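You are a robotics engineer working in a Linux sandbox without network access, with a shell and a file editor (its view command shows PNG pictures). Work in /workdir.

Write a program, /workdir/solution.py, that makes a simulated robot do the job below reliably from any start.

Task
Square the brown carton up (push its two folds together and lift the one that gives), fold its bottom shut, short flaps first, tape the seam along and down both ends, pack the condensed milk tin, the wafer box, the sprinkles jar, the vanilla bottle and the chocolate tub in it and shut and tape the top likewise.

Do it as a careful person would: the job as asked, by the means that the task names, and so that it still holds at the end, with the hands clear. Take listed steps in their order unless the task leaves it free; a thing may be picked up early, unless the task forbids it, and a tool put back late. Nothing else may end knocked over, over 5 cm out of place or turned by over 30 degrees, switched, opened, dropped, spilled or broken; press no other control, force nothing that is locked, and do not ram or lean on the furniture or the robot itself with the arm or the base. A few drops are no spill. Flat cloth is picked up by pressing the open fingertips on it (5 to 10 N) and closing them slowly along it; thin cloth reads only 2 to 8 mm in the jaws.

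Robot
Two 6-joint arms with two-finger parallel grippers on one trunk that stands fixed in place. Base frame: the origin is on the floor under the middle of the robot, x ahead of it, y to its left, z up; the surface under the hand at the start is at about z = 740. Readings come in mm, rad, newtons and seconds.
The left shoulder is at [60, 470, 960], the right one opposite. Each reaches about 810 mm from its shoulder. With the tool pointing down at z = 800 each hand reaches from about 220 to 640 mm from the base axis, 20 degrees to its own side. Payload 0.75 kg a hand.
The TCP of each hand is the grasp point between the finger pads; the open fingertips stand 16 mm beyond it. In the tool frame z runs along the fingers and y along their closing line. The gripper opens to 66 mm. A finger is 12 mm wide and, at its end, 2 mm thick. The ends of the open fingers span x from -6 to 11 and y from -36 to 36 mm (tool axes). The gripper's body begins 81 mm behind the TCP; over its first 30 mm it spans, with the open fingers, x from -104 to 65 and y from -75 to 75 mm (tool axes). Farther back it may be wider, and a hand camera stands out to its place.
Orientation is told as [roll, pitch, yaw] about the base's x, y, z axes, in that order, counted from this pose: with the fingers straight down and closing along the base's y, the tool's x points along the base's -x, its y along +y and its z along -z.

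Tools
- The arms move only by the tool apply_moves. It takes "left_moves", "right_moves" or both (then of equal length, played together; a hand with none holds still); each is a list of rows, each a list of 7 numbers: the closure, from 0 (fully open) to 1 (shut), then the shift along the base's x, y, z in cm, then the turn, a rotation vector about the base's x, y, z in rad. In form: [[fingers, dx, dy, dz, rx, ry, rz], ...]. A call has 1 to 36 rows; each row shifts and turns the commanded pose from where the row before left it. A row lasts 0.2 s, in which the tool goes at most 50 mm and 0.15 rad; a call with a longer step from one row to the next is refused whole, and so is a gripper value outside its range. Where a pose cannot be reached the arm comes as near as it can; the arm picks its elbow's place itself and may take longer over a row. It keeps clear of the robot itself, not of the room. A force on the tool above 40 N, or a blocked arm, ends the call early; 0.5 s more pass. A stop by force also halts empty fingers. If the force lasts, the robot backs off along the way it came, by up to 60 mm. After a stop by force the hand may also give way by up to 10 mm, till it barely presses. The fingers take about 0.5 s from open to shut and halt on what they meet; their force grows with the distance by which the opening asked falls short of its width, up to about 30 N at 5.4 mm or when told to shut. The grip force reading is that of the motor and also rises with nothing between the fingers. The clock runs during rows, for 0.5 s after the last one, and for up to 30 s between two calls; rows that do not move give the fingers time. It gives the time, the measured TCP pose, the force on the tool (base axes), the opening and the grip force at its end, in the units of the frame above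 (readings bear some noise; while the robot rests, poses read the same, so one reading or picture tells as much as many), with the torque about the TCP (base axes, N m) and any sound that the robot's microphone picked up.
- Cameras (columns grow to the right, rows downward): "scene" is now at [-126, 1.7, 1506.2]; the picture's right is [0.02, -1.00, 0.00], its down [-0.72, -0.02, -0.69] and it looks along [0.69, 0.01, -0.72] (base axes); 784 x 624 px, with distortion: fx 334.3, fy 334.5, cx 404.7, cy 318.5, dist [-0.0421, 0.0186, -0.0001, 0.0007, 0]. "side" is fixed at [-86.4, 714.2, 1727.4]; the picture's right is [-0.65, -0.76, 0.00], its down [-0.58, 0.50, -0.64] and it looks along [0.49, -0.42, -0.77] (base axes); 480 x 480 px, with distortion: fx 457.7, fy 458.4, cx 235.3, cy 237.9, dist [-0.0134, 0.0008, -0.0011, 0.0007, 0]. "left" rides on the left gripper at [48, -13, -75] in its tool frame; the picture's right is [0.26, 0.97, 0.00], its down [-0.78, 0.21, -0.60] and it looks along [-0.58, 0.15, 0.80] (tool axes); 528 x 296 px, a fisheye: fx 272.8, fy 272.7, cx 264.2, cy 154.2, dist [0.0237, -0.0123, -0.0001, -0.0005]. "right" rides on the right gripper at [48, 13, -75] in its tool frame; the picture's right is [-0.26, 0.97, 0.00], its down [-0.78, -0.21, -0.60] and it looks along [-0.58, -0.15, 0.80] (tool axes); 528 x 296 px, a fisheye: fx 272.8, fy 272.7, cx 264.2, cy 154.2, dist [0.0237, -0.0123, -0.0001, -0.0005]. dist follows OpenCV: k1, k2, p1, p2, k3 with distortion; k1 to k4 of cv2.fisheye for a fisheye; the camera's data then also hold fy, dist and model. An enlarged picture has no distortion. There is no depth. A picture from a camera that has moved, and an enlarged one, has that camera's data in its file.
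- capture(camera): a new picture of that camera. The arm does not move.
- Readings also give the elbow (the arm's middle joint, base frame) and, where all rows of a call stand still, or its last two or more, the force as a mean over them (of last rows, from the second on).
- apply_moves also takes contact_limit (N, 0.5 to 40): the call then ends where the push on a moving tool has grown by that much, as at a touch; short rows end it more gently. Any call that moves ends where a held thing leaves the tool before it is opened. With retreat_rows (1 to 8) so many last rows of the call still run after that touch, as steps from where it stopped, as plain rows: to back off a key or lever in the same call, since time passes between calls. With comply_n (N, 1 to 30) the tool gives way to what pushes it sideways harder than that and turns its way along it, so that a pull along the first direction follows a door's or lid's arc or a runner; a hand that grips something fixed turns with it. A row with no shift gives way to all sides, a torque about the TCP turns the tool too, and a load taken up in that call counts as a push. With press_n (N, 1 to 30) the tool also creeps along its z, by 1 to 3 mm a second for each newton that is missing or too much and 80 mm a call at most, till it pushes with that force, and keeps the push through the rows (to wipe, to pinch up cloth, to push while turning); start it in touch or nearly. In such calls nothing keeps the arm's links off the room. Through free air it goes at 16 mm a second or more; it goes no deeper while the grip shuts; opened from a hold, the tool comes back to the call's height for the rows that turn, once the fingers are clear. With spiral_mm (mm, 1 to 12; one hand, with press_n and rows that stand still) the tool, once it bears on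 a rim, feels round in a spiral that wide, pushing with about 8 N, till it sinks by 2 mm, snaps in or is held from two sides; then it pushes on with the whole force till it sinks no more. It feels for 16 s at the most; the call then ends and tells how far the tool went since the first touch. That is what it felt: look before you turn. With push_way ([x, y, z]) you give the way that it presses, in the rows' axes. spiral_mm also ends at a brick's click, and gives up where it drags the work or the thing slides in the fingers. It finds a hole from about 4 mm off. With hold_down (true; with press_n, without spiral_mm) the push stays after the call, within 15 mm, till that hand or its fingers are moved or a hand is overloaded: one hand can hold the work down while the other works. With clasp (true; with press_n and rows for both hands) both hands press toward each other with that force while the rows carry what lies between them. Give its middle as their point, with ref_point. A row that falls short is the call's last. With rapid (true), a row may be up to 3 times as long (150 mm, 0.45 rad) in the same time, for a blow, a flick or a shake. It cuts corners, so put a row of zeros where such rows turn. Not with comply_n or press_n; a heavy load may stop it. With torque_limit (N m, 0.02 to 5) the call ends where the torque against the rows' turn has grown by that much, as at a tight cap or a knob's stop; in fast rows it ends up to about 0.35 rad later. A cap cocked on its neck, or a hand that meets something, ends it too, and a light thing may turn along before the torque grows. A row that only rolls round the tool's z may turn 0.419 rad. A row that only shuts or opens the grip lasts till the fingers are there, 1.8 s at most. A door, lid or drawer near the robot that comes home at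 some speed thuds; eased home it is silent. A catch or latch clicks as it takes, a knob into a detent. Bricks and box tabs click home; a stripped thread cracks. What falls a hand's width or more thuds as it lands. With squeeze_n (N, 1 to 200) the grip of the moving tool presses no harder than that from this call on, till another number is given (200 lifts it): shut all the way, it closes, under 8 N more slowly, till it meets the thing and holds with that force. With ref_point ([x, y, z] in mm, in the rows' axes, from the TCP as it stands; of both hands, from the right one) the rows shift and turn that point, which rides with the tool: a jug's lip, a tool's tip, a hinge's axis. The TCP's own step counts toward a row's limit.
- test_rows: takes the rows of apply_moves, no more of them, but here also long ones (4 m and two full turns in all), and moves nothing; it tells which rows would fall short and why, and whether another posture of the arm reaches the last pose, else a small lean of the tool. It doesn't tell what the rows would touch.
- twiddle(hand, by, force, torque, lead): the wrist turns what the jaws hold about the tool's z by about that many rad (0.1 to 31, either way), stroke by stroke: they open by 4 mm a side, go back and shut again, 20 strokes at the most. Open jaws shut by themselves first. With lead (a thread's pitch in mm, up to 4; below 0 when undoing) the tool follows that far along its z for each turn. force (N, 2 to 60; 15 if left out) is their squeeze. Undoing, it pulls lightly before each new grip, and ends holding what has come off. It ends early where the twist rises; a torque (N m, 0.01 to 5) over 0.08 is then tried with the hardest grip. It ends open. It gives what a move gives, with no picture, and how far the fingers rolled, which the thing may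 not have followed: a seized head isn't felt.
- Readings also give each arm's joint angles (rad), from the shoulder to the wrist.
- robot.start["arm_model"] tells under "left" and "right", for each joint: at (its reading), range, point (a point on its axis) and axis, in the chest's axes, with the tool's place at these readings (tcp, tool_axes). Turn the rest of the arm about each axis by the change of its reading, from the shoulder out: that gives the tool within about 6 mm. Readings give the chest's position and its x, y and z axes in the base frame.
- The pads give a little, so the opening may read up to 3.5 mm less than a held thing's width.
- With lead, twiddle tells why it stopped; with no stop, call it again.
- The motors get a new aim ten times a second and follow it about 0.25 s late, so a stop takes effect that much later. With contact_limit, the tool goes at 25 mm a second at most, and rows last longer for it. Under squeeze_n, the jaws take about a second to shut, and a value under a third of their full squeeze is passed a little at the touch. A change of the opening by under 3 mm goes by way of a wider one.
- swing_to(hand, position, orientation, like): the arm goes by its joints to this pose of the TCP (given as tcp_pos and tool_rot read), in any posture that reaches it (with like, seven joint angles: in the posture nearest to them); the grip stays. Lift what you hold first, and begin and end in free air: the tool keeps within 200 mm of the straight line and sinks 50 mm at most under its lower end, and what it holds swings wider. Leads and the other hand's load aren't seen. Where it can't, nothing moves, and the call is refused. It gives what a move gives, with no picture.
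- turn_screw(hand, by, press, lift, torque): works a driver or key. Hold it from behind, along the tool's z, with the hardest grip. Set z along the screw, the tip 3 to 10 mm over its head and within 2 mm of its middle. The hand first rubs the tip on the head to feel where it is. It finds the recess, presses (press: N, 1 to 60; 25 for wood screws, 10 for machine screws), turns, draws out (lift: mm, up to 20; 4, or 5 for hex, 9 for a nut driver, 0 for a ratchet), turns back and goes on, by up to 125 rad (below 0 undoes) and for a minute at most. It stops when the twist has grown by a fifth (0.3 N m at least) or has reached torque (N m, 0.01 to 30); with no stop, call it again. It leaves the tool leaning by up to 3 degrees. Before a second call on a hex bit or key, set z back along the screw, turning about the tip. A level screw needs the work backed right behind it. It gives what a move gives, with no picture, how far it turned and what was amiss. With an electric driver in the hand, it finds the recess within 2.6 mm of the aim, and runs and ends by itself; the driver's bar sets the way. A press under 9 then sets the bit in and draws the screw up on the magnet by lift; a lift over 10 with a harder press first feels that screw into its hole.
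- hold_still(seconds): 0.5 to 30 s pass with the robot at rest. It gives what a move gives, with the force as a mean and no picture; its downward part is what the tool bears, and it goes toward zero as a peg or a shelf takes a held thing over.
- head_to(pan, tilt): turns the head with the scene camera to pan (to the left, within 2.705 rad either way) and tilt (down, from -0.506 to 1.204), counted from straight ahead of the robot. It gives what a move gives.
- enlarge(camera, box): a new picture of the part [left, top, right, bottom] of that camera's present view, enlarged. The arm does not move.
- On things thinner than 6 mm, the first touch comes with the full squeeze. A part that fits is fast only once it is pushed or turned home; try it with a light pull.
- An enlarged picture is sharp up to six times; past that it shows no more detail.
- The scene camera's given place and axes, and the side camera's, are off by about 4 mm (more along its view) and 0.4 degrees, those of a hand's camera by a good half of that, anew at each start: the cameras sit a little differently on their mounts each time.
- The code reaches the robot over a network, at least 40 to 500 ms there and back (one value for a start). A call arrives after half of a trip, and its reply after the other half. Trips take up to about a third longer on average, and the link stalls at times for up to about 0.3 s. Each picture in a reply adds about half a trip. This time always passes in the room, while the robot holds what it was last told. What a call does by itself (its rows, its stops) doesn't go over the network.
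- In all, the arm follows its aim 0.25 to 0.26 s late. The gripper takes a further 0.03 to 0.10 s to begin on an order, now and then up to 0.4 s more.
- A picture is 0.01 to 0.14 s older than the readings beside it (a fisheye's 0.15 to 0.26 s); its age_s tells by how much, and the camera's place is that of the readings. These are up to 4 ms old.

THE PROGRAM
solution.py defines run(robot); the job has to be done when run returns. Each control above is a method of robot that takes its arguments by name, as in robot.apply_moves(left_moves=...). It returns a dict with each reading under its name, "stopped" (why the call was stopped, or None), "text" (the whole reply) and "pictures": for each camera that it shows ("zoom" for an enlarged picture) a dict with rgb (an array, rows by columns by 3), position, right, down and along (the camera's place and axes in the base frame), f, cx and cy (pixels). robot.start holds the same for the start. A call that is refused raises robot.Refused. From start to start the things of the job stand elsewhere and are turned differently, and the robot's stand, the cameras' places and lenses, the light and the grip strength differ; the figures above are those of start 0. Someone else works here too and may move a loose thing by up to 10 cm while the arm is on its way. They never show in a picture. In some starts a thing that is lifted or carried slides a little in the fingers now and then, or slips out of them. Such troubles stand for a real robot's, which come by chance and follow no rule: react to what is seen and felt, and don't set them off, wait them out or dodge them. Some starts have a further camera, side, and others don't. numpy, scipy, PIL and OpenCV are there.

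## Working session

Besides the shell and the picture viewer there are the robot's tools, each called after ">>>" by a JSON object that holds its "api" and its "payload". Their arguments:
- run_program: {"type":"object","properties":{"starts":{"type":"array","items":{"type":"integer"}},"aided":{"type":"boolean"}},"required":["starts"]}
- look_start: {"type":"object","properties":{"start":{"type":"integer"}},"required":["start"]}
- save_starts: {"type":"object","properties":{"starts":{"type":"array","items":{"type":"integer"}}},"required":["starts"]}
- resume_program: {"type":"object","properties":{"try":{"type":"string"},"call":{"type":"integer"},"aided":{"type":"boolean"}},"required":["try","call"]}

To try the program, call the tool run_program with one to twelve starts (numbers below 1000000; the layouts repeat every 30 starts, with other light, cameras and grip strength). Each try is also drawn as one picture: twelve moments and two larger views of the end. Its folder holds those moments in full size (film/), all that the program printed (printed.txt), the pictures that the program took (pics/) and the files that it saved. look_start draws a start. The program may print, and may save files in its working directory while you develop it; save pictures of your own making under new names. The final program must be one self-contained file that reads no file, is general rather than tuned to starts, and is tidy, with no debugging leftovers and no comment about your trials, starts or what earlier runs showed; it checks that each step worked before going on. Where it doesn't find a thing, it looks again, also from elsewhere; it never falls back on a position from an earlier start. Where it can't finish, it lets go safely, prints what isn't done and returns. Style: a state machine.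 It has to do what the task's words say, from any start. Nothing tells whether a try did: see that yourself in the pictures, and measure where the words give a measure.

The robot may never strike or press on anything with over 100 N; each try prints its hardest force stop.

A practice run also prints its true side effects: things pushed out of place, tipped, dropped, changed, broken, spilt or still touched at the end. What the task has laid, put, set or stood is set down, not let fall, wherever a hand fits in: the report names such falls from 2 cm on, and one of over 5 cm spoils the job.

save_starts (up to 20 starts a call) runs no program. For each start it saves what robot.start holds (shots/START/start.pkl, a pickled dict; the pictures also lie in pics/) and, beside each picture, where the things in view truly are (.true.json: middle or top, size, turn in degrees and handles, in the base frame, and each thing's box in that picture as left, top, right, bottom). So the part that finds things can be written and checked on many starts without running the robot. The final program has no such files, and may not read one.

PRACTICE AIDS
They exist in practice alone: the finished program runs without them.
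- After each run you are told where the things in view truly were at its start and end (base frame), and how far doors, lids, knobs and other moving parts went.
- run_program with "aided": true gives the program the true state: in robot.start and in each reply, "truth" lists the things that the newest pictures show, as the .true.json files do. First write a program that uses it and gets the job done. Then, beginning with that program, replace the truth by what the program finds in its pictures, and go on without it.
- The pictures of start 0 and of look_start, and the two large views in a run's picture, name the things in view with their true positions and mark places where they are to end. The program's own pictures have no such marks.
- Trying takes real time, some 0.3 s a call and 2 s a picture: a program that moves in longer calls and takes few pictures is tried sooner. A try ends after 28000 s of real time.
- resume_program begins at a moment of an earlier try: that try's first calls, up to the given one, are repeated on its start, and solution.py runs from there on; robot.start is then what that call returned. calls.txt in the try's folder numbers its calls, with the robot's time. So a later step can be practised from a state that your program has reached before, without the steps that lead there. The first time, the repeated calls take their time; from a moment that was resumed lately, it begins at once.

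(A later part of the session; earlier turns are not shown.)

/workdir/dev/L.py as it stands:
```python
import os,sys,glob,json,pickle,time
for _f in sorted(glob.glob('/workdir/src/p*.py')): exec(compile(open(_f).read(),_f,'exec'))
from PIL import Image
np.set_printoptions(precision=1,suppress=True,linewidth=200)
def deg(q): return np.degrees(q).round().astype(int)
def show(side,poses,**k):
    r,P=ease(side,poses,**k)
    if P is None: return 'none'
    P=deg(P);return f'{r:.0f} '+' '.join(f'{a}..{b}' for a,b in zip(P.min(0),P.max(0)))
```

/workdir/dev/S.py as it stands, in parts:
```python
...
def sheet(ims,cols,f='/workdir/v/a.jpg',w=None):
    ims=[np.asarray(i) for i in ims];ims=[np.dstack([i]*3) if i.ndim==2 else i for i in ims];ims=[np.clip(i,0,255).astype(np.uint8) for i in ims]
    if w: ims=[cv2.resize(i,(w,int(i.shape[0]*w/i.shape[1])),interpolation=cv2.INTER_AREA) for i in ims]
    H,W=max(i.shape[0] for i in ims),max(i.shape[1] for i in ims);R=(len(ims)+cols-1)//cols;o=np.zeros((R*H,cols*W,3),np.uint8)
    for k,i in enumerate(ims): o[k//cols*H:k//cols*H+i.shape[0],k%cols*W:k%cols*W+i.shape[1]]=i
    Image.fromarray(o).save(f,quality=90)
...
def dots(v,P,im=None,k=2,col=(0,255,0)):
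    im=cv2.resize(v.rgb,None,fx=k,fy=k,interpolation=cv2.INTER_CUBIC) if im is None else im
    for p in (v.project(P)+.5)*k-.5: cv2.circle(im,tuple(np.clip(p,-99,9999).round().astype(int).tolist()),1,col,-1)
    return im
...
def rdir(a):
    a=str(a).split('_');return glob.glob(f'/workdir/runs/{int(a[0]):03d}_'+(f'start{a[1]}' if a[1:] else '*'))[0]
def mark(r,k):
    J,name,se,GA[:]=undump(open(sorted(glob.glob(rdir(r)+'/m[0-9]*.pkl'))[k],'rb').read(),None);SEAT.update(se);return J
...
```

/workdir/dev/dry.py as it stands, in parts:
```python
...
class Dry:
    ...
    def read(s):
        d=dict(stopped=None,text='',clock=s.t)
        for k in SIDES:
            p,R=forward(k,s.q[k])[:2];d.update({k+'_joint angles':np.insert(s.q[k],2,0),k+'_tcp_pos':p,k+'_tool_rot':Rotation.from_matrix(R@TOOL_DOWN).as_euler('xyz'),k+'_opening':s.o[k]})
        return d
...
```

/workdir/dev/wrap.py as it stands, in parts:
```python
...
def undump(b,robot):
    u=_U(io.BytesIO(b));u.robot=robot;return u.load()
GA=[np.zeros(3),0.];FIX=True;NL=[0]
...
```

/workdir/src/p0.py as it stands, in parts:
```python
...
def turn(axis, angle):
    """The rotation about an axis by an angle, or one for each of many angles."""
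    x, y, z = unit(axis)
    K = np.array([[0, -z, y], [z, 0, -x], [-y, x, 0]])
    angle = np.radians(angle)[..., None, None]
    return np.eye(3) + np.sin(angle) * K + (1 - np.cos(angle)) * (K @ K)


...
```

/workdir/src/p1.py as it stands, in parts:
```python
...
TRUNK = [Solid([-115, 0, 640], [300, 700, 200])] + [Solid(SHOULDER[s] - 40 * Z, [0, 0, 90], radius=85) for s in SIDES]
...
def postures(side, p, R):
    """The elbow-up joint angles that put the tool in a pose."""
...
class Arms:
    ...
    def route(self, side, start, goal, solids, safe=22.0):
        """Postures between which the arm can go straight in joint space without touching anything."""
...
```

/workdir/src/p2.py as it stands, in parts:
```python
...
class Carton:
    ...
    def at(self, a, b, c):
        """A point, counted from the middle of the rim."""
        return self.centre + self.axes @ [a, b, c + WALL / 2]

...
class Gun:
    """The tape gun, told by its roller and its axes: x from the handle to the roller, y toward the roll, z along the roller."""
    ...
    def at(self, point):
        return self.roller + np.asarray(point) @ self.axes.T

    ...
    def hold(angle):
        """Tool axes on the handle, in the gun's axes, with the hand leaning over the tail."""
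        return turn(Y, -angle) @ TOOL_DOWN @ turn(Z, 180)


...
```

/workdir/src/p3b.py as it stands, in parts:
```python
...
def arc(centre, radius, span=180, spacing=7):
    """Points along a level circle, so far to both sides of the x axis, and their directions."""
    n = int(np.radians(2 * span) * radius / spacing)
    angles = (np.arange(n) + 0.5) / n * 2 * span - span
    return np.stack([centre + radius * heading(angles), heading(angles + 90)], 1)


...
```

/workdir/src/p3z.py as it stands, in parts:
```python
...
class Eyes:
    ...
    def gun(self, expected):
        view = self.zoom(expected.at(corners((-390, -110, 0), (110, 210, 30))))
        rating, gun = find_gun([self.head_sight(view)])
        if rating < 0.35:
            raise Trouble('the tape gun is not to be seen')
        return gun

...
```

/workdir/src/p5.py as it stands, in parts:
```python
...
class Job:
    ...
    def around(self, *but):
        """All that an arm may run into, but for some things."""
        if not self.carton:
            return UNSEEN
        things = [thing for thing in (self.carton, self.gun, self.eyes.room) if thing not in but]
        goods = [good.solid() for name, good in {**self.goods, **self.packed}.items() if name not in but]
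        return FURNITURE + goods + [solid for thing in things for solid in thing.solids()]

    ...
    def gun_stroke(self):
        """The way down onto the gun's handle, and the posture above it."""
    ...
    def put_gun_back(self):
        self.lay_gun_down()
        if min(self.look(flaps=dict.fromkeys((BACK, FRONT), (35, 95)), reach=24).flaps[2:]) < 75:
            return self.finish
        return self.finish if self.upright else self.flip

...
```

>>> {"api": "run_program", "payload": {"starts": [0,3,4,8,9,15,18], "aided": true}}

```text
start 0: the program ran to its end; ended at 768 s after 349 calls; force stops 0; side effects: kit vanilla was dropped, not set down; vanilla bottle was let fall 14 cm into its place; picture: runs/067_start0/film.png
truly, at the start (base frame, mm): brown carton middle [493.0, -44.0, 742.0], turned -94.0 degrees; condensed milk tin middle [359.0, 205.0, 773.0], turned -3.0 degrees; brown carton inside top [444.0, -40.0, 818.0], turned -94.0 degrees; wafer box middle [442.0, 154.0, 780.0], turned 74.0 degrees; sprinkles jar middle [618.0, 144.0, 777.0], turned -4.0 degrees; vanilla bottle middle [548.0, 143.0, 781.0], turned 172.0 degrees; chocolate tub middle [643.0, 233.0, 767.0], turned 63.0 degrees; brown carton left bottom flap middle [405.0, -12.0, 748.0], turned to 0.0 degrees (shut 90.0, open 0.0); brown carton front bottom flap middle [399.0, -37.0, 742.0], turned to 0.0 degrees (shut 90.0, open 0.0); brown carton back bottom flap middle [388.0, -186.0, 751.0], turned to 0.0 degrees (shut 90.0, open 0.0); brown carton left wall middle [495.0, -19.0, 748.0], turned to 2.0 degrees (shut 90.0, open 0.0); brown carton back wall middle [481.0, -193.0, 751.0], turned to 178.0 degrees (shut 90.0, open 0.0); brown carton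 left top flap middle [585.0, -26.0, 748.0], turned to 0.0 degrees (shut 90.0, open 0.0); brown carton front top flap middle [587.0, -51.0, 742.0], turned to 0.0 degrees (shut 90.0, open 0.0); brown carton back top flap middle [575.0, -201.0, 751.0], turned to 0.0 degrees (shut 90.0, open 0.0); yellow pudding basin middle [465.0, 510.0, 776.0], turned -90.0 degrees
truly, at the end (base frame, mm): brown carton middle [449.0, -102.0, 797.0], turned -46.0 degrees; condensed milk tin middle [348.0, -164.0, 780.0], turned -26.0 degrees; brown carton inside top [394.0, -155.0, 748.0], turned -46.0 degrees; wafer box middle [408.0, -209.0, 787.0], turned -136.0 degrees; sprinkles jar middle [448.0, -158.0, 785.0], turned 99.0 degrees; vanilla bottle middle [537.0, 183.0, 757.0], turned -156.0 degrees; chocolate tub middle [643.0, 233.0, 767.0], turned 63.0 degrees; lock knob middle [477.0, 276.0, 761.0], turned -90.0 degrees; coil spring middle [423.0, 276.0, 762.0], turned -90.0 degrees; brown carton front top flap middle [473.0, -79.0, 872.0], turned to -59.9 degrees (shut 90.0, open 0.0); crank paddle middle [460.0, 356.0, 800.0], turned 0.0 degrees; oak peg board middle [450.0, 328.0, 757.0], turned -90.0 degrees; sieve disc middle [580.0, 360.0, 793.0], turned -90.0 degrees; avocado wedge middle [332.0, 306.0, 756.0], turned -84.0 degrees; blue tasting dish middle [332.0, 335.0, 744.0], turned -90.0 degrees; brown carton left top flap middle [301.0, -61.0, 868.0], turned to -60.7 degrees (shut 90.0, open 0.0)
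truly, parts that move: brown carton left bottom flap turns from 90 (shut) to 0 (open) degrees: 0 at the start, 0 to 93.5 on the way, 89.7 at the end; brown carton front bottom flap turns from 90 (shut) to 0 (open) degrees: 0 at the start, -3.8 to 90.3 on the way, 90 at the end; brown carton back bottom flap turns from 90 (shut) to 0 (open) degrees: 0 at the start, -10.8 to 90.3 on the way, 90 at the end; brown carton left wall turns from 90 (shut) to 0 (open) degrees: 2 at the start, 2 to 93.5 on the way, 87.4 at the end; brown carton back wall turns from 90 (shut) to 0 (open) degrees: 178 at the start, 86.5 to 178 on the way, 92.6 at the end; brown carton left top flap turns from 90 (shut) to 0 (open) degrees: 0 at the start, -61 to 0 on the way, -60.7 at the end; brown carton front top flap turns from 90 (shut) to 0 (open) degrees: 0 at the start, -59.9 to 2.1 on the way, -59.9 at the end; brown carton back top flap turns from 90 (shut) to 0 (open) degrees: 0 at the start, -63.4 to 5.7 on the way, -63.4 at the end

start 3: the program ran to its end; ended at 409 s after 190 calls; force stops 0; side effects: none; picture: runs/067_start3/film.png
truly, at the start (base frame, mm): condensed milk tin middle [436.0, 93.0, 773.0], turned 4.0 degrees; brown carton inside top [364.0, -140.0, 818.0], turned -90.0 degrees; wafer box middle [639.0, 84.0, 780.0], turned 81.0 degrees; sprinkles jar middle [338.0, 6.0, 777.0], turned 114.0 degrees; vanilla bottle middle [551.0, 178.0, 781.0], turned 162.0 degrees; chocolate tub middle [529.0, 17.0, 767.0], turned 67.0 degrees; brown carton left bottom flap middle [323.0, -115.0, 748.0], turned to 0.0 degrees (shut 90.0, open 0.0); brown carton front bottom flap middle [319.0, -140.0, 742.0], turned to 0.0 degrees (shut 90.0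, open 0.0); brown carton left wall middle [413.0, -115.0, 748.0], turned to 2.0 degrees (shut 90.0, open 0.0); brown carton back bottom flap middle [319.0, -290.0, 751.0], turned to 0.0 degrees (shut 90.0, open 0.0); brown carton back wall middle [413.0, -290.0, 751.0], turned to 178.0 degrees (shut 90.0, open 0.0); brown carton right bottom flap middle [323.0, -315.0, 744.0], turned to -0.0 degrees (shut 90.0, open 0.0); brown carton left top flap middle [503.0, -115.0, 748.0], turned to 0.0 degrees (shut 90.0, open 0.0); brown carton right wall middle [413.0, -315.0, 744.0], turned to 2.0 degrees (shut 90.0, open 0.0); brown carton front top flap middle [507.0, -140.0, 742.0], turned to 0.0 degrees (shut 90.0, open 0.0); yellow pudding basin middle [465.0, 410.0, 776.0], turned -90.0 degrees
truly, at the end (base frame, mm): brown carton middle [347.0, -219.0, 871.0], turned -48.0 degrees; condensed milk tin middle [436.0, 93.0, 773.0], turned 4.0 degrees; brown carton inside top [405.0, -168.0, 921.0], turned -48.0 degrees; wafer box middle [639.0, 84.0, 780.0], turned 81.0 degrees; sprinkles jar middle [297.0, 93.0, 777.0], turned 135.0 degrees; vanilla bottle middle [551.0, 178.0, 781.0], turned 162.0 degrees; chocolate tub middle [529.0, 17.0, 767.0], turned 67.0 degrees; push pop lid middle [311.0, -636.0, 749.0], turned -90.0 degrees; yellow pudding basin middle [465.0, 410.0, 776.0], turned -90.0 degrees; avocado cube middle [332.0, 264.0, 756.0], turned -96.0 degrees; push pop lid middle [398.0, -636.0, 749.0], turned -90.0 degrees; green tape gun middle [451.0, -499.0, 769.0], turned 3.0 degrees; push pop tube middle [319.0, -722.0, 777.0], turned -90.0 degrees; brown carton front bottom flap middle [376.0, -193.0, 927.0], turned to 90.2 degrees (shut 90.0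, open 0.0); crank paddle middle [460.0, 256.0, 800.0], turned 0.0 degrees; brown carton right bottom flap middle [450.0, -217.0, 923.0], turned to 90.0 degrees (shut 90.0, open 0.0)
truly, parts that move: brown carton left bottom flap turns from 90 (shut) to 0 (open) degrees: 0 at the start, 0 to 94.7 on the way, 90 at the end; brown carton front bottom flap turns from 90 (shut) to 0 (open) degrees: 0 at the start, -3.8 to 90.3 on the way, 90.2 at the end; brown carton left wall turns from 90 (shut) to 0 (open) degrees: 2 at the start, 2 to 93.4 on the way, 87.4 at the end; brown carton back bottom flap turns from 90 (shut) to 0 (open) degrees: 0 at the start, -9.6 to 90.4 on the way, 90.3 at the end; brown carton back wall turns from 90 (shut) to 0 (open) degrees: 178 at the start, 86.6 to 178 on the way, 92.6 at the end; brown carton right bottom flap turns from 90 (shut) to 0 (open) degrees: -0 at the start, -0.1 to 94.4 on the way, 90 at the end; brown carton left top flap turns from 90 (shut) to 0 (open) degrees: 0 at the start, -1 to 0 on the way, -0.9 at the end; brown carton right wall turns from 90 (shut) to 0 (open) degrees: 2 at the start, 2 to 93.4 on the way, 87.4 at the end

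start 4: the program ran to its end; ended at 400 s after 204 calls; force stops 0; side effects: none; picture: runs/067_start4/film.png
truly, at the start (base frame, mm): brown carton middle [445.0, -133.0, 742.0], turned -83.0 degrees; condensed milk tin middle [616.0, 27.0, 773.0], turned -166.0 degrees; brown carton inside top [396.0, -139.0, 818.0], turned -83.0 degrees; wafer box middle [464.0, 30.0, 780.0], turned -160.0 degrees; sprinkles jar middle [337.0, 57.0, 777.0], turned 23.0 degrees; vanilla bottle middle [476.0, 100.0, 781.0], turned -160.0 degrees; chocolate tub middle [603.0, 128.0, 767.0], turned -123.0 degrees; brown carton left bottom flap middle [353.0, -119.0, 748.0], turned to 0.0 degrees (shut 90.0, open 0.0); brown carton front bottom flap middle [352.0, -144.0, 742.0], turned to 0.0 degrees (shut 90.0, open 0.0); brown carton back bottom flap middle [371.0, -293.0, 751.0], turned to 0.0 degrees (shut 90.0, open 0.0); brown carton left wall middle [442.0, -108.0, 748.0], turned to 2.0 degrees (shut 90.0, open 0.0); avocado wedge middle [332.0, 206.0, 756.0], turned -84.0 degrees; brown carton back wall middle [464.0, -281.0, 751.0], turned to 178.0 degrees (shut 90.0, open 0.0); coil spring middle [423.0, 176.0, 762.0], turned -90.0 degrees; blue tasting dish middle [332.0, 235.0, 744.0], turned -90.0 degrees; avocado cube middle [332.0, 264.0, 756.0], turned -96.0 degrees
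truly, at the end (base frame, mm): brown carton middle [348.0, -219.0, 871.0], turned -47.0 degrees; condensed milk tin middle [616.0, 27.0, 773.0], turned -166.0 degrees; brown carton inside top [404.0, -167.0, 921.0], turned -47.0 degrees; wafer box middle [284.0, 341.0, 780.0], turned -105.0 degrees; sprinkles jar middle [291.0, 94.0, 777.0], turned 43.0 degrees; vanilla bottle middle [476.0, 100.0, 781.0], turned -160.0 degrees; chocolate tub middle [603.0, 128.0, 767.0], turned -123.0 degrees; push pop lid middle [311.0, -636.0, 749.0], turned -90.0 degrees; green tape gun middle [423.0, -487.0, 769.0], turned 8.0 degrees; yellow pudding basin middle [465.0, 410.0, 776.0], turned -90.0 degrees; avocado cube middle [332.0, 264.0, 756.0], turned -96.0 degrees; push pop lid middle [398.0, -636.0, 749.0], turned -90.0 degrees; push pop tube middle [319.0, -722.0, 777.0], turned -90.0 degrees; brown carton front bottom flap middle [376.0, -193.0, 927.0], turned to 90.3 degrees (shut 90.0, open 0.0); crank paddle middle [460.0, 256.0, 800.0], turned 0.0 degrees; brown carton right bottom flap middle [451.0, -214.0, 923.0], turned to 90.0 degrees (shut 90.0, open 0.0)
truly, parts that move: brown carton left bottom flap turns from 90 (shut) to 0 (open) degrees: 0 at the start, 0 to 93.7 on the way, 90 at the end; brown carton front bottom flap turns from 90 (shut) to 0 (open) degrees: 0 at the start, -3.8 to 90.3 on the way, 90.3 at the end; brown carton back bottom flap turns from 90 (shut) to 0 (open) degrees: 0 at the start, -10.5 to 90.4 on the way, 90.3 at the end; brown carton left wall turns from 90 (shut) to 0 (open) degrees: 2 at the start, 2 to 93.7 on the way, 87.4 at the end; brown carton back wall turns from 90 (shut) to 0 (open) degrees: 178 at the start, 86.3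 to 178 on the way, 92.6 at the end; brown carton left top flap turns from 90 (shut) to 0 (open) degrees: 0 at the start, -1.1 to 0 on the way, -1 at the end; brown carton front top flap turns from 90 (shut) to 0 (open) degrees: 0 at the start, -0.7 to 2.3 on the way, 1.5 at the end; brown carton back top flap turns from 90 (shut) to 0 (open) degrees: 0 at the start, -0.8 to 4.9 on the way, -0.2 at the end

start 8: the program ran to its end; ended at 317 s after 166 calls; force stops 0; side effects: none; picture: runs/067_start8/film.png
truly, at the start (base frame, mm): brown carton middle [438.0, -112.0, 742.0], turned -96.0 degrees; condensed milk tin middle [304.0, 96.0, 773.0], turned -144.0 degrees; brown carton inside top [388.0, -107.0, 818.0], turned -96.0 degrees; wafer box middle [575.0, 195.0, 780.0], turned 0.0 degrees; sprinkles jar middle [483.0, 151.0, 777.0], turned -40.0 degrees; vanilla bottle middle [411.0, 142.0, 781.0], turned 134.0 degrees; chocolate tub middle [557.0, 86.0, 767.0], turned -101.0 degrees; coil spring middle [373.0, 226.0, 762.0], turned -90.0 degrees; lock knob middle [427.0, 226.0, 761.0], turned -90.0 degrees; crank paddle middle [410.0, 306.0, 800.0], turned 0.0 degrees; avocado wedge middle [282.0, 256.0, 756.0], turned -84.0 degrees; brown carton back bottom flap middle [329.0, -251.0, 751.0], turned to 0.0 degrees (shut 90.0, open 0.0); brown carton left bottom flap middle [351.0, -78.0, 748.0], turned to 0.0 degrees (shut 90.0, open 0.0); brown carton front bottom flap middle [344.0, -102.0, 742.0], turned to 0.0 degrees (shut 90.0, open 0.0); oak peg board middle [400.0, 278.0, 757.0], turned -90.0 degrees; blue tasting dish middle [282.0, 285.0, 744.0], turned -90.0 degrees
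truly, at the end (base frame, mm): brown carton middle [353.0, -229.0, 871.0], turned -46.0 degrees; condensed milk tin middle [304.0, 96.0, 773.0], turned -144.0 degrees; brown carton inside top [409.0, -176.0, 921.0], turned -46.0 degrees; wafer box middle [575.0, 195.0, 780.0], turned 0.0 degrees; sprinkles jar middle [483.0, 151.0, 777.0], turned -40.0 degrees; vanilla bottle middle [411.0, 142.0, 781.0], turned 134.0 degrees; chocolate tub middle [557.0, 86.0, 767.0], turned -101.0 degrees; push pop lid middle [261.0, -586.0, 749.0], turned -90.0 degrees; crank paddle middle [410.0, 306.0, 800.0], turned 0.0 degrees; yellow pudding basin middle [415.0, 460.0, 776.0], turned -90.0 degrees; push pop lid middle [348.0, -586.0, 749.0], turned -90.0 degrees; avocado cube middle [282.0, 314.0, 756.0], turned -96.0 degrees; push pop tube middle [269.0, -672.0, 777.0], turned -90.0 degrees; push pop tube middle [351.0, -672.0, 777.0], turned -90.0 degrees; green tape gun middle [420.0, -451.0, 769.0], turned 3.0 degrees; blue tasting dish middle [282.0, 285.0, 744.0], turned -90.0 degrees
truly, parts that move: brown carton back bottom flap turns from 90 (shut) to 0 (open) degrees: 0 at the start, -10.2 to 90.4 on the way, 90.3 at the end; brown carton left bottom flap turns from 90 (shut) to 0 (open) degrees: 0 at the start, 0 to 93.7 on the way, 90 at the end; brown carton front bottom flap turns from 90 (shut) to 0 (open) degrees: 0 at the start, -3.7 to 90.3 on the way, 90.2 at the end; brown carton right bottom flap turns from 90 (shut) to 0 (open) degrees: -0 at the start, -0.3 to 93.4 on the way, 90 at the end; brown carton left wall turns from 90 (shut) to 0 (open) degrees: 2 at the start, 2 to 94.3 on the way, 87.4 at the end; brown carton back wall turns from 90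 (shut) to 0 (open) degrees: 178 at the start, 85.7 to 178 on the way, 92.6 at the end; brown carton left top flap turns from 90 (shut) to 0 (open) degrees: 0 at the start, -1.2 to 0 on the way, -1.1 at the end; brown carton front top flap turns from 90 (shut) to 0 (open) degrees: 0 at the start, -1.3 to 2.1 on the way, 1.5 at the end

start 9: the program ran to its end; ended at 398 s after 212 calls; force stops 0; side effects: none; picture: runs/067_start9/film.png
truly, at the start (base frame, mm): brown carton middle [329.0, -107.0, 742.0], turned -65.0 degrees; condensed milk tin middle [337.0, 67.0, 773.0], turned -89.0 degrees; brown carton inside top [285.0, -128.0, 818.0], turned -65.0 degrees; wafer box middle [623.0, 146.0, 780.0], turned 142.0 degrees; sprinkles jar middle [282.0, 166.0, 777.0], turned 23.0 degrees; vanilla bottle middle [399.0, 113.0, 781.0], turned -99.0 degrees; chocolate tub middle [501.0, 75.0, 767.0], turned 143.0 degrees; coil spring middle [373.0, 226.0, 762.0], turned -90.0 degrees; lock knob middle [427.0, 226.0, 761.0], turned -90.0 degrees; brown carton left bottom flap middle [237.0, -123.0, 748.0], turned to 0.0 degrees (shut 90.0, open 0.0); brown carton left wall middle [319.0, -84.0, 748.0], turned to 2.0 degrees (shut 90.0, open 0.0); brown carton left top flap middle [400.0, -46.0, 748.0], turned to 0.0 degrees (shut 90.0, open 0.0); brown carton front bottom flap middle [245.0, -147.0, 742.0], turned to 0.0 degrees (shut 90.0, open 0.0); avocado wedge middle [282.0, 256.0, 756.0], turned -84.0 degrees; crank paddle middle [410.0, 306.0, 800.0], turned 0.0 degrees; brown carton front top flap middle [414.0, -67.0, 742.0], turned to 0.0 degrees (shut 90.0, open 0.0)
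truly, at the end (base frame, mm): brown carton middle [354.0, -223.0, 871.0], turned -47.0 degrees; condensed milk tin middle [257.0, 92.0, 773.0], turned -68.0 degrees; brown carton inside top [410.0, -171.0, 921.0], turned -47.0 degrees; wafer box middle [623.0, 146.0, 780.0], turned 142.0 degrees; sprinkles jar middle [282.0, 166.0, 777.0], turned 23.0 degrees; vanilla bottle middle [353.0, 148.0, 781.0], turned -58.0 degrees; chocolate tub middle [501.0, 75.0, 767.0], turned 143.0 degrees; push pop lid middle [261.0, -586.0, 749.0], turned -90.0 degrees; crank paddle middle [410.0, 306.0, 800.0], turned 0.0 degrees; yellow pudding basin middle [415.0, 460.0, 776.0], turned -90.0 degrees; push pop lid middle [348.0, -586.0, 749.0], turned -90.0 degrees; avocado cube middle [282.0, 314.0, 756.0], turned -96.0 degrees; push pop tube middle [269.0, -672.0, 777.0], turned -90.0 degrees; push pop tube middle [351.0, -672.0, 777.0], turned -90.0 degrees; green tape gun middle [422.0, -451.0, 769.0], turned 6.0 degrees; blue tasting dish middle [282.0, 285.0, 744.0], turned -90.0 degrees
truly, parts that move: brown carton left bottom flap turns from 90 (shut) to 0 (open) degrees: 0 at the start, 0 to 93.9 on the way, 90 at the end; brown carton left wall turns from 90 (shut) to 0 (open) degrees: 2 at the start, 2 to 93.7 on the way, 87.4 at the end; brown carton left top flap turns from 90 (shut) to 0 (open) degrees: 0 at the start, -0.8 to 0 on the way, -0.8 at the end; brown carton front bottom flap turns from 90 (shut) to 0 (open) degrees: 0 at the start, -3.9 to 90.3 on the way, 90.2 at the end; brown carton front top flap turns from 90 (shut) to 0 (open) degrees: 0 at the start, -0.3 to 1.5 on the way, 1.5 at the end; brown carton back bottom flap turns from 90 (shut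) to 0 (open) degrees: 0 at the start, -10.4 to 90.3 on the way, 90.3 at the end; brown carton back top flap turns from 90 (shut) to 0 (open) degrees: 0 at the start, -0.4 to 5.9 on the way, -0.2 at the end; brown carton right top flap turns from 90 (shut) to 0 (open) degrees: -0 at the start, -0 to 0.4 on the way, 0.4 at the end

start 15: the program ran to its end; ended at 365 s after 204 calls; force stops 0; side effects: none; picture: runs/067_start15/film.png
truly, at the start (base frame, mm): brown carton middle [389.0, -147.0, 742.0], turned -89.0 degrees; condensed milk tin middle [464.0, 3.0, 773.0], turned 177.0 degrees; brown carton inside top [339.0, -147.0, 818.0], turned -89.0 degrees; wafer box middle [468.0, 92.0, 780.0], turned 89.0 degrees; sprinkles jar middle [312.0, 128.0, 777.0], turned 81.0 degrees; vanilla bottle middle [383.0, 61.0, 781.0], turned 45.0 degrees; chocolate tub middle [532.0, 10.0, 767.0], turned -4.0 degrees; brown carton left wall middle [388.0, -121.0, 748.0], turned to 2.0 degrees (shut 90.0, open 0.0); coil spring middle [423.0, 176.0, 762.0], turned -90.0 degrees; brown carton left bottom flap middle [298.0, -123.0, 748.0], turned to 0.0 degrees (shut 90.0, open 0.0); brown carton front bottom flap middle [295.0, -148.0, 742.0], turned to 0.0 degrees (shut 90.0, open 0.0); brown carton back wall middle [391.0, -296.0, 751.0], turned to 178.0 degrees (shut 90.0, open 0.0); avocado wedge middle [332.0, 206.0, 756.0], turned -84.0 degrees; brown carton back bottom flap middle [297.0, -298.0, 751.0], turned to 0.0 degrees (shut 90.0, open 0.0); brown carton left top flap middle [478.0, -120.0, 748.0], turned to 0.0 degrees (shut 90.0, open 0.0); lock knob middle [477.0, 176.0, 761.0], turned -90.0 degrees
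truly, at the end (base frame, mm): brown carton middle [342.0, -219.0, 871.0], turned -51.0 degrees; condensed milk tin middle [553.0, 125.0, 773.0], turned 177.0 degrees; brown carton inside top [401.0, -170.0, 921.0], turned -51.0 degrees; wafer box middle [468.0, 92.0, 780.0], turned 89.0 degrees; sprinkles jar middle [312.0, 128.0, 777.0], turned 81.0 degrees; vanilla bottle middle [313.0, 64.0, 781.0], turned 64.0 degrees; chocolate tub middle [532.0, 10.0, 767.0], turned -4.0 degrees; push pop lid middle [311.0, -636.0, 749.0], turned -90.0 degrees; yellow pudding basin middle [465.0, 410.0, 776.0], turned -90.0 degrees; brown carton front bottom flap middle [365.0, -200.0, 950.0], turned to 52.6 degrees (shut 90.0, open 0.0); avocado cube middle [332.0, 264.0, 756.0], turned -96.0 degrees; push pop lid middle [398.0, -636.0, 749.0], turned -90.0 degrees; push pop tube middle [319.0, -722.0, 777.0], turned -90.0 degrees; crank paddle middle [460.0, 256.0, 800.0], turned 0.0 degrees; green tape gun middle [466.0, -507.0, 769.0], turned -6.0 degrees; brown carton right bottom flap middle [445.0, -221.0, 924.0], turned to 88.8 degrees (shut 90.0, open 0.0)
truly, parts that move: brown carton left wall turns from 90 (shut) to 0 (open) degrees: 2 at the start, 2 to 94.1 on the way, 87.4 at the end; brown carton left bottom flap turns from 90 (shut) to 0 (open) degrees: 0 at the start, 0 to 93.2 on the way, 88.8 at the end; brown carton front bottom flap turns from 90 (shut) to 0 (open) degrees: 0 at the start, -3.7 to 90.3 on the way, 52.6 at the end; brown carton back wall turns from 90 (shut) to 0 (open) degrees: 178 at the start, 85.9 to 178 on the way, 92.6 at the end; brown carton back bottom flap turns from 90 (shut) to 0 (open) degrees: 0 at the start, -10.5 to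 90.4 on the way, 52.9 at the end; brown carton left top flap turns from 90 (shut) to 0 (open) degrees: 0 at the start, -1 to 0 on the way, -1 at the end; brown carton front top flap turns from 90 (shut) to 0 (open) degrees: 0 at the start, -1.3 to 1.5 on the way, 1.5 at the end; brown carton right wall turns from 90 (shut) to 0 (open) degrees: 2 at the start, 2 to 94 on the way, 87.4 at the end

start 18: the program ran to its end; ended at 382 s after 212 calls; force stops 0; side effects: none; picture: runs/067_start18/film.png
truly, at the start (base frame, mm): brown carton middle [442.0, -80.0, 742.0], turned -78.0 degrees; condensed milk tin middle [451.0, 136.0, 773.0], turned 98.0 degrees; brown carton inside top [394.0, -90.0, 818.0], turned -78.0 degrees; wafer box middle [593.0, 21.0, 780.0], turned 95.0 degrees; sprinkles jar middle [558.0, 134.0, 777.0], turned -91.0 degrees; vanilla bottle middle [294.0, 22.0, 781.0], turned -22.0 degrees; chocolate tub middle [594.0, 236.0, 767.0], turned 118.0 degrees; coil spring middle [423.0, 276.0, 762.0], turned -90.0 degrees; lock knob middle [477.0, 276.0, 761.0], turned -90.0 degrees; avocado wedge middle [332.0, 306.0, 756.0], turned -84.0 degrees; crank paddle middle [460.0, 356.0, 800.0], turned 0.0 degrees; blue tasting dish middle [332.0, 335.0, 744.0], turned -90.0 degrees; oak peg board middle [450.0, 328.0, 757.0], turned -90.0 degrees; avocado cube middle [332.0, 364.0, 756.0], turned -96.0 degrees; brown carton left wall middle [437.0, -56.0, 748.0], turned to 2.0 degrees (shut 90.0, open 0.0); brown carton left bottom flap middle [349.0, -74.0, 748.0], turned to 0.0 degrees (shut 90.0, open 0.0)
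truly, at the end (base frame, mm): brown carton middle [352.0, -220.0, 871.0], turned -46.0 degrees; condensed milk tin middle [451.0, 136.0, 773.0], turned 98.0 degrees; brown carton inside top [408.0, -168.0, 921.0], turned -46.0 degrees; wafer box middle [324.0, 195.0, 780.0], turned -119.0 degrees; sprinkles jar middle [558.0, 134.0, 777.0], turned -91.0 degrees; vanilla bottle middle [275.0, 83.0, 781.0], turned -23.0 degrees; chocolate tub middle [594.0, 236.0, 767.0], turned 118.0 degrees; push pop tube middle [319.0, -622.0, 777.0], turned -90.0 degrees; push pop lid middle [311.0, -536.0, 749.0], turned -90.0 degrees; avocado cube middle [332.0, 364.0, 756.0], turned -96.0 degrees; crank paddle middle [460.0, 356.0, 800.0], turned 0.0 degrees; push pop tube middle [401.0, -622.0, 777.0], turned -90.0 degrees; push pop lid middle [398.0, -536.0, 749.0], turned -90.0 degrees; avocado wedge middle [332.0, 306.0, 756.0], turned -84.0 degrees; blue tasting dish middle [332.0, 335.0, 744.0], turned -90.0 degrees; plunger middle [330.0, -740.0, 780.0], turned -90.0 degrees
truly, parts that move: brown carton left wall turns from 90 (shut) to 0 (open) degrees: 2 at the start, 2 to 93.9 on the way, 87.4 at the end; brown carton left bottom flap turns from 90 (shut) to 0 (open) degrees: 0 at the start, 0 to 93.1 on the way, 90 at the end; brown carton back bottom flap turns from 90 (shut) to 0 (open) degrees: 0 at the start, -10.4 to 90.3 on the way, 90.3 at the end; brown carton front bottom flap turns from 90 (shut) to 0 (open) degrees: 0 at the start, -4.1 to 90.3 on the way, 90.2 at the end; brown carton right bottom flap turns from 90 (shut) to 0 (open) degrees: -0 at the start, -0.1 to 93 on the way, 90 at the end; brown carton left top flap turns from 90 (shut) to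 0 (open) degrees: 0 at the start, -0.8 to 0 on the way, -0.7 at the end; brown carton front top flap turns from 90 (shut) to 0 (open) degrees: 0 at the start, -1.4 to 1.9 on the way, 1.9 at the end; brown carton back wall turns from 90 (shut) to 0 (open) degrees: 178 at the start, 86.1 to 178 on the way, 92.6 at the end
```

```bash
cd /workdir; dev/pr 67 'TROUBLE|FAIL|look|at_hand|rips|Error|flip|finish' | cut -c1-170
```

```text
== 0
 rips 0 rips 0 rips 0 rips 0 rips 0 rips 2 12 tape t296 C[401 -160 871] y-47 th87 f[90 90 90 90] gun@[1 0 -1]
 rips 0 rips 3 rips 4 rips 0 rips 2 rips 0 snap13 tape_seam t335 C[401 -160 871] y-47 th87 f[90 90 90 90] gun@[8 -3 -3]
 TROUBLE put_gun_back right hand out of reach, approached as far as the arm can: row 25 (row 25: the arm can't take that p gun@[6 -2 -6]
16 flip t398 C[399 -165 797] y-47 th93 f[0 0 1 -1]
 TROUBLE pack stopped in row 14 (left hand): the held thing left the tool; the commanded pose is now the measured tin@[5 -1 134]t0
 look20 0.47 [2 0 -1 0] [-68 -52 -65 0] !
 look21 0.26 [2 -1 0 -1] [63 58 -5 -1] !
 at_hand 3 None [-7 60 0]
 TROUBLE pack the condensed milk tin is not where it was tin[7 -60 0]t0
 look23 0.43 [2 0 0 0] [-70 -62 22 -3] !
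 look24 0.30 [2 0 0 0] [63 55 0 -2] !
 TROUBLE pack the hand missed the vanilla bottle jar[-3 -3 0]t0
 look31 0.39 [2 1 0 0] [-70 -38 -65 -5] !
 look32 0.25 [2 -1 0 0] [58 60 -5 -2] !
 at_hand 10 None [11 -41 24]
FAIL pack ~~~~~~~~~~~~^^^^^^^^^^^^^^^^^^^^^^^^^^^^^^^^^^^^^^^^^
== 3
 look5 0.22 [3 2 2 11] [0 0 0 0] !
 rips 0 rips 0 rips 0 rips 0 rips 0 rips 2 12 tape t336 C[406 -170 871] y-48 th87 f[90 90 90 90] gun@[-1 1 1]
 rips 0 rips 3 rips 3 rips 0 rips 1 rips 0 snap13 tape_seam t379 C[407 -170 871] y-48 th87 f[90 90 90 90] gun@[1 -3 0]
 look15 0.29 [2 0 0 0] [0 0 -23 25] !
15 finish t409 C[407 -171 871] y-49 th87 f[90 90 90 90]
== 4
 rips 0 rips 0 rips 0 rips 0 rips 0 rips 2 13 tape t332 C[406 -169 871] y-47 th87 f[90 90 90 90] gun@[1 1 2]
 rips 0 rips 3 rips 4 rips 0 rips 1 rips 0 snap14 tape_seam t372 C[407 -169 871] y-47 th87 f[90 90 90 90] gun@[5 -2 0]
 look16 0.27 [1 0 0 0] [0 0 -23 22] !
16 finish t400 C[406 -169 871] y-46 th87 f[90 90 90 90]
== 8
 rips 0 rips 0 rips 0 rips 0 rips 0 rips 2 10 tape t252 C[411 -178 871] y-46 th87 f[90 90 90 90] gun@[4 0 4]
 rips 0 rips 3 rips 4 rips 0 rips 1 rips 0 snap11 tape_seam t291 C[411 -179 871] y-46 th87 f[90 90 90 90] gun@[4 -3 3]
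 look12 0.32 [1 0 0 0] [0 0 0 22] !
13 finish t317 C[410 -177 871] y-45 th87 f[90 90 65 65]
== 9
 look13 0.39 [1 1 0 0] [-4 30 -1 -1] !
 rips 0 rips 0 rips 0 rips 0 rips 0 rips 2 14 tape t330 C[412 -173 871] y-47 th87 f[90 90 90 90] gun@[4 1 3]
 rips 0 rips 3 rips 4 rips 0 rips 1 rips 0 snap15 tape_seam t370 C[413 -173 871] y-47 th87 f[90 90 90 90] gun@[4 -4 1]
 look18 0.33 [1 0 0 0] [0 0 -23 22] !
17 finish t398 C[413 -174 871] y-47 th87 f[90 92 90 65] gun[6 0 0]t0
== 15
 rips 0 rips 0 rips 0 rips 0 rips 0 rips 0 13 tape t301 C[398 -172 871] y-49 th87 f[90 90 90 90] gun@[0 0 -8]
 rips 0 rips 0 rips 0 rips 0 rips 0 rips 0 14 tape_seam t339 C[400 -171 871] y-50 th87 f[89 89 53 53] gun@[2 -1 -9]
 look16 0.44 [1 -1 -1 0] [0 0 22 -12] !
16 finish t365 C[403 -173 871] y-50 th87 f[90 89 53 53]
== 18
 look13 0.41 [0 0 0 0] [-5 24 0 0] !
 rips 0 rips 0 rips 0 rips 0 rips 0 rips 2 14 tape t316 C[410 -170 871] y-47 th87 f[90 90 90 90] gun@[2 0 5]
 rips 0 rips 3 rips 4 rips 0 rips 1 rips 0 snap15 tape_seam t354 C[410 -170 871] y-46 th87 f[90 90 90 90] gun@[3 -4 4]
 look18 0.32 [1 0 0 0] [0 0 0 22] !
17 finish t382 C[411 -171 871] y-48 th87 f[90 92 65 65]
```

```bash
cd /workdir; grep -E '^[0-9]+ (pack|recover)' runs/067_start0/log.txt | sed -E 's/C\[.*f\[[^]]*\]//' | grep -E '@|recover|o[1-5][0-9] ' | cut -c1-100 | sed 's/pack //' | tr '\n' ';'; cat > dev/t1.py <<'E'
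exec(open('dev/S.py').read())
ims=[]
for s in (15,18):
  for k in (0,):
    key,L,R,H,(p,A),box,T,GA[:]=undump(open(f'runs/067_start{s}/gun{k:02d}.pkl','rb').read(),None)
    G=A@Gun.hold(52).T;o=p-G@Gun.HANDLE
    sh=np.vstack([arc(Gun.ROLL+z*Z,53) for z in (-25,25)]+[arc(z*Z,12,spacing=4) for z in (-27,27)]+[arc(Gun.ROLL+25*Z,38)])[:,0]
    seam=np.array([box.at(a,0,3.5) for a in range(-100,101,10)])
    for v in (L,H):
        kk=2 if v is L else 1;ims.append(dots(v,seam,dots(v,o+sh@G.T,k=kk),k=kk,col=(255,0,0)))
    ims[-2]=ims[-2][:,200:900];ims.append(R.rgb)
sheet(ims,3,w=560)
E
python3 dev/t1.py
```

```text
344 recover r:e[1 0 1] o22  gun@[6 -2 -8];347 recover r:e[6 -1 4] o22  gun@[5 1 3];348 recover r:e[5 0 4] o22  gun[10 1 4]t6;349 recover r:e[5 -2 4] o53  gun[10 -1 0]t0;350 recover r:e[2 -2 1] o53  gun[10 -1 0]t0;355 recover l:e[1 0 -1] o0  gun[10 -1 0]t0;365 recover r:e[3 1 4] o53 ;458 l:e[0 0 -2] o53 ;459 l:e[-1 0 -1] o54  tin@[-1 1 22]t0;470 l:e[0 0 0] o0  tin@[5 -1 134]t0  thud;472 recover l:e[0 1 3] o26  tin[-82 -116 0]t0;474 recover l:e[0 -2 21] o26  tin[-82 -116 0]t0;484 recover l:e[2 0 20] o26  tin[-82 -116 0]t0;518 recover r:e[0 1 5] o66  tin[7 -60 0]t0;523 recover r:e[3 -1 1] o66  tin[7 -60 0]t0;558 r:e[1 -2 0] o53 ;560 r:e[3 -1 2] o53  tin@[3 -2 0]t0;568 r:e[1 -2 0] o53  tin@[1 0 1]t0;570 r:e[1 -3 1] o53  tin@[1 0 0]t1;571 r:e[1 -3 1] o53  tin@[1 0 0]t1;572 r:e[0 -3 -2] o62  tin@[2 1 -2]t0;592 l:e[3 -3 18] o58 ;596 l:e[2 0 20] o58 ;598 l:e[2 1 20] o35 ;599 l:e[2 -1 19] o34  box@[-4 -3 19]t2;605 l:e[1 0 19] o34  box@[-5 -3 19]t2;606 l:e[2 -1 20] o34  box@[-6 -2 19]t2;607 l:e[1 0 20] o34  box@[-6 -2 18]t2;608 l:e[1 1 18] o58  box@[-4 -4 17]t0;610 l:e[2 -2 19] o58  box[20 -96 0]t0;613 l:e[2 -2 19] o58  box[4 1 0]t0;621 r:e[1 1 5] o58 ;624 r:e[-1 -1 2]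 o58 ;626 r:e[-1 -1 1] o34 ;627 r:e[0 1 4] o34  box@[-2 1 1]t0;631 r:e[1 -1 1] o34  box@[-1 1 2]t0;633 r:e[0 -3 3] o34  box@[-1 1 9]t2;634 r:e[1 -1 10] o34  box@[-1 2 9]t2;635 r:e[0 -2 2] o44  box@[-2 1 2]t0;637 r:e[3 0 4] o44  box[108 -277 7]t0;640 r:e[2 1 0] o44 ;654 l:e[3 -3 20] o40 ;655 l:e[5 -5 25] o40  jar@[-12 -1 17]t1;670 l:e[0 0 20] o40  jar@[-13 -1 19]t1;671 l:e[0 0 18] o40  jar@[-12 -1 18]t1;672 l:e[1 -1 22] o40  jar@[-12 -2 18]t1;674 l:e[1 0 19] o66  jar@[-11 -1 17]t0;697 r:e[1 0 0] o43 ;698 r:e[4 1 2] o43  jar@[2 -2 -2]t0;703 r:e[0 -2 2] o43  jar@[3 0 -1]t0;705 r:e[0 -2 2] o43  jar@[4 1 -1]t0;706 r:e[0 -1 0] o43  jar@[4 1 -2]t0;708 r:e[0 -2 -1] o52  jar@[4 2 -2]t0;710 r:e[2 -1 4] o52  jar[161 -204 8]t0;714 r:e[3 -1 3] o52  jar[-3 -3 0]t0;723 l:e[0 -1 22] o56  jar[-3 -3 0]t0;726 l:e[1 -1 19] o56  jar[-3 -3 0]t0;728 l:e[0 -1 16] o21  jar[-3 -3 0]t0;730 recover l:e[3 -1 20] o21  jar[-3 -3 0]t0 bottle[4 0 79]t0;734 recover l:e[1 -3 17] o21  jar[-3 -3 0]t0 bottle[-273 286 281]t1;754 l:e[4 1 17] o20  jar[-3 -3 0]t0 bottle[-291 290 286]t54;766 l:e[1 0 20] o56  jar[-3 -3 0]t0 bottle[-11 41 -24]t90  thud;
```

View /workdir/v/a.jpg

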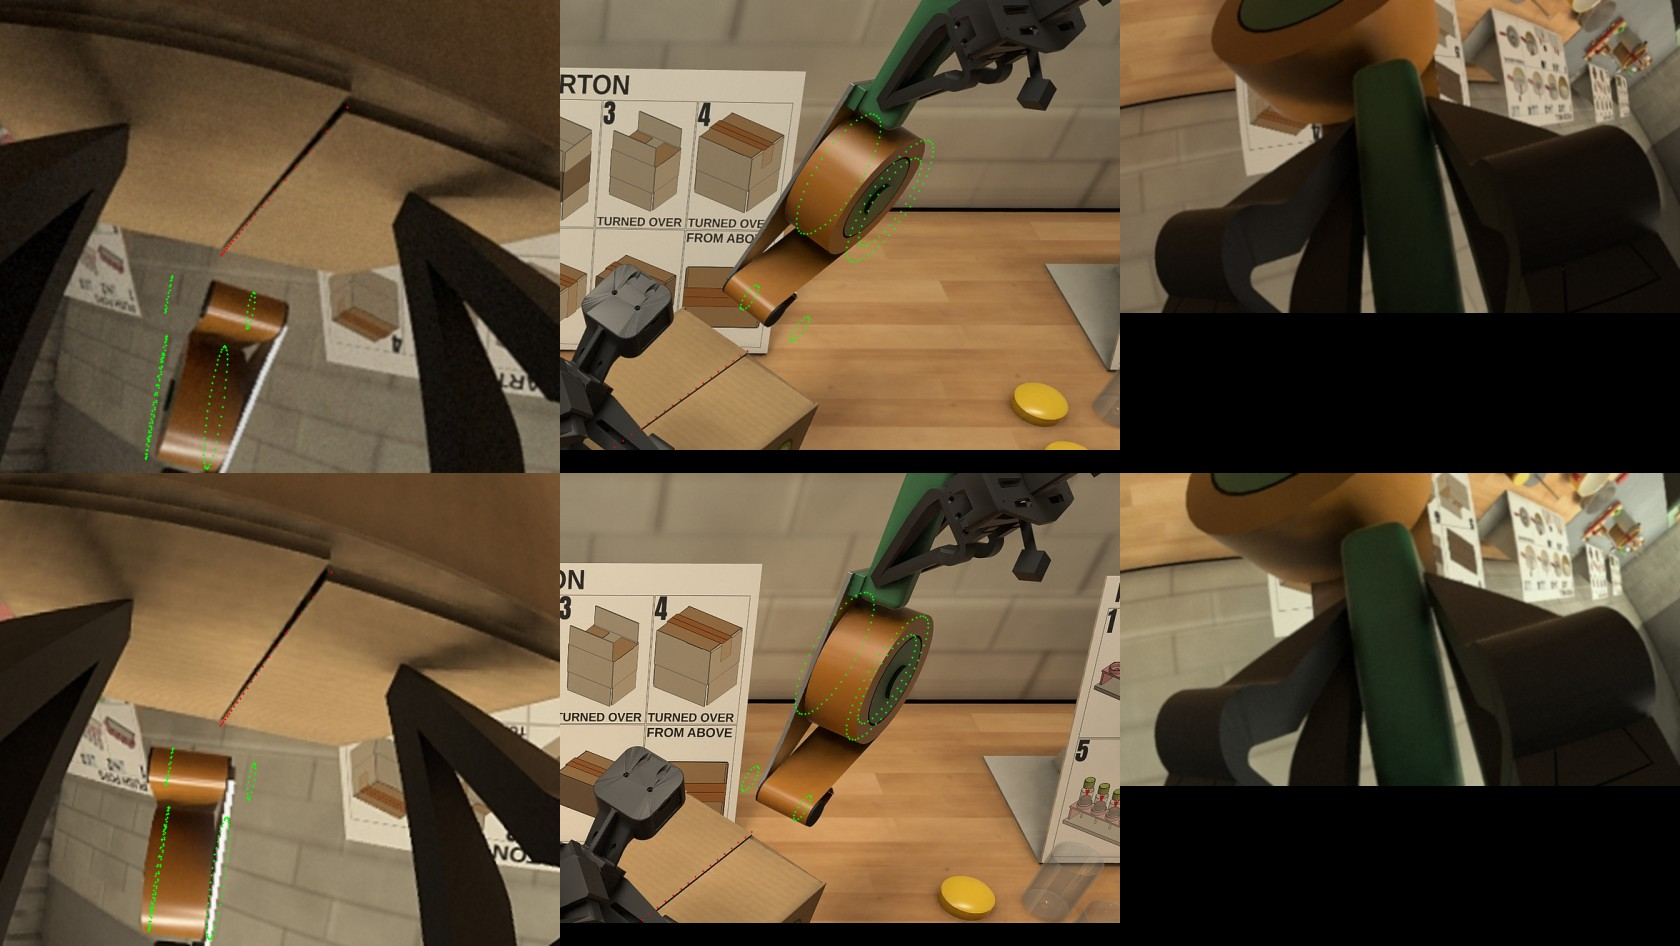

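```bash
cd /workdir; python3 - <<'E'
import cv2,glob,numpy as np
o=[]
for s in (3,4,8,9,18):
    im=cv2.imread(glob.glob(f'runs/067_start{s}/a*put_gun_back.jpg')[0]);h,w=im.shape[:2];o.append(cv2.resize(im[int(.15*h):int(.8*h),int(.15*w):int(.72*w)],(340,320)))
cv2.imwrite('v/a.jpg',np.hstack(o))
E
cat > dev/t1.py <<'E'
exec(open('dev/S.py').read())
for r in ('67_0','66_4','67_3'):
    f=glob.glob(rdir(r)+'/m*put_gun*')[0];J=mark(r,int(f.split('/m')[-1][:2]));a=J.arms['right'];q=J.gun_stroke()[1];print(deg(a.q),deg(q))
    J.arms.opening=lambda s:22
    print([deg(x).tolist() for x in J.arms.route('right',a.q,q,TRUNK+J.around(J.gun))][1:-1])
    p=J.gun.at(Gun.HANDLE);print([(c,[deg(x)[3:].tolist() for x in postures('right',p+70*Z,J.gun.axes@turn(X,c)@Gun.hold(43))]) for c in (-7,0,7)])
E
python3 dev/t1.py
```

```text
[ 77  11  62 -35  82  24] [   3    3  151  -24  -19 -155]
[[77, -13, 108, -53, 77, -44], [3, -9, 148, -68, -8, -110]]
[(-7, [[-151, 19, -28], [29, -19, 152]]), (0, []), (7, [[156, 19, 25], [-24, -19, -155]])]
[ 75  14  56 -34  84  22] [ -23    1  154  -66  -28 -136]
[]
[(-7, [[154, 21, 5]]), (0, [[130, 23, 27], [-50, -23, -153]]), (7, [[114, 28, 44], [-66, -28, -136]])]
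[ 76  11  63 -34  82  25] [ -19    6  149  -58  -24 -137]
[[71, -13, 109, -60, 76, -39]]
[(-7, [[166, 19, -2]]), (0, [[141, 20, 24], [-39, -20, -156]]), (7, [[122, 24, 43], [-58, -24, -137]])]
```

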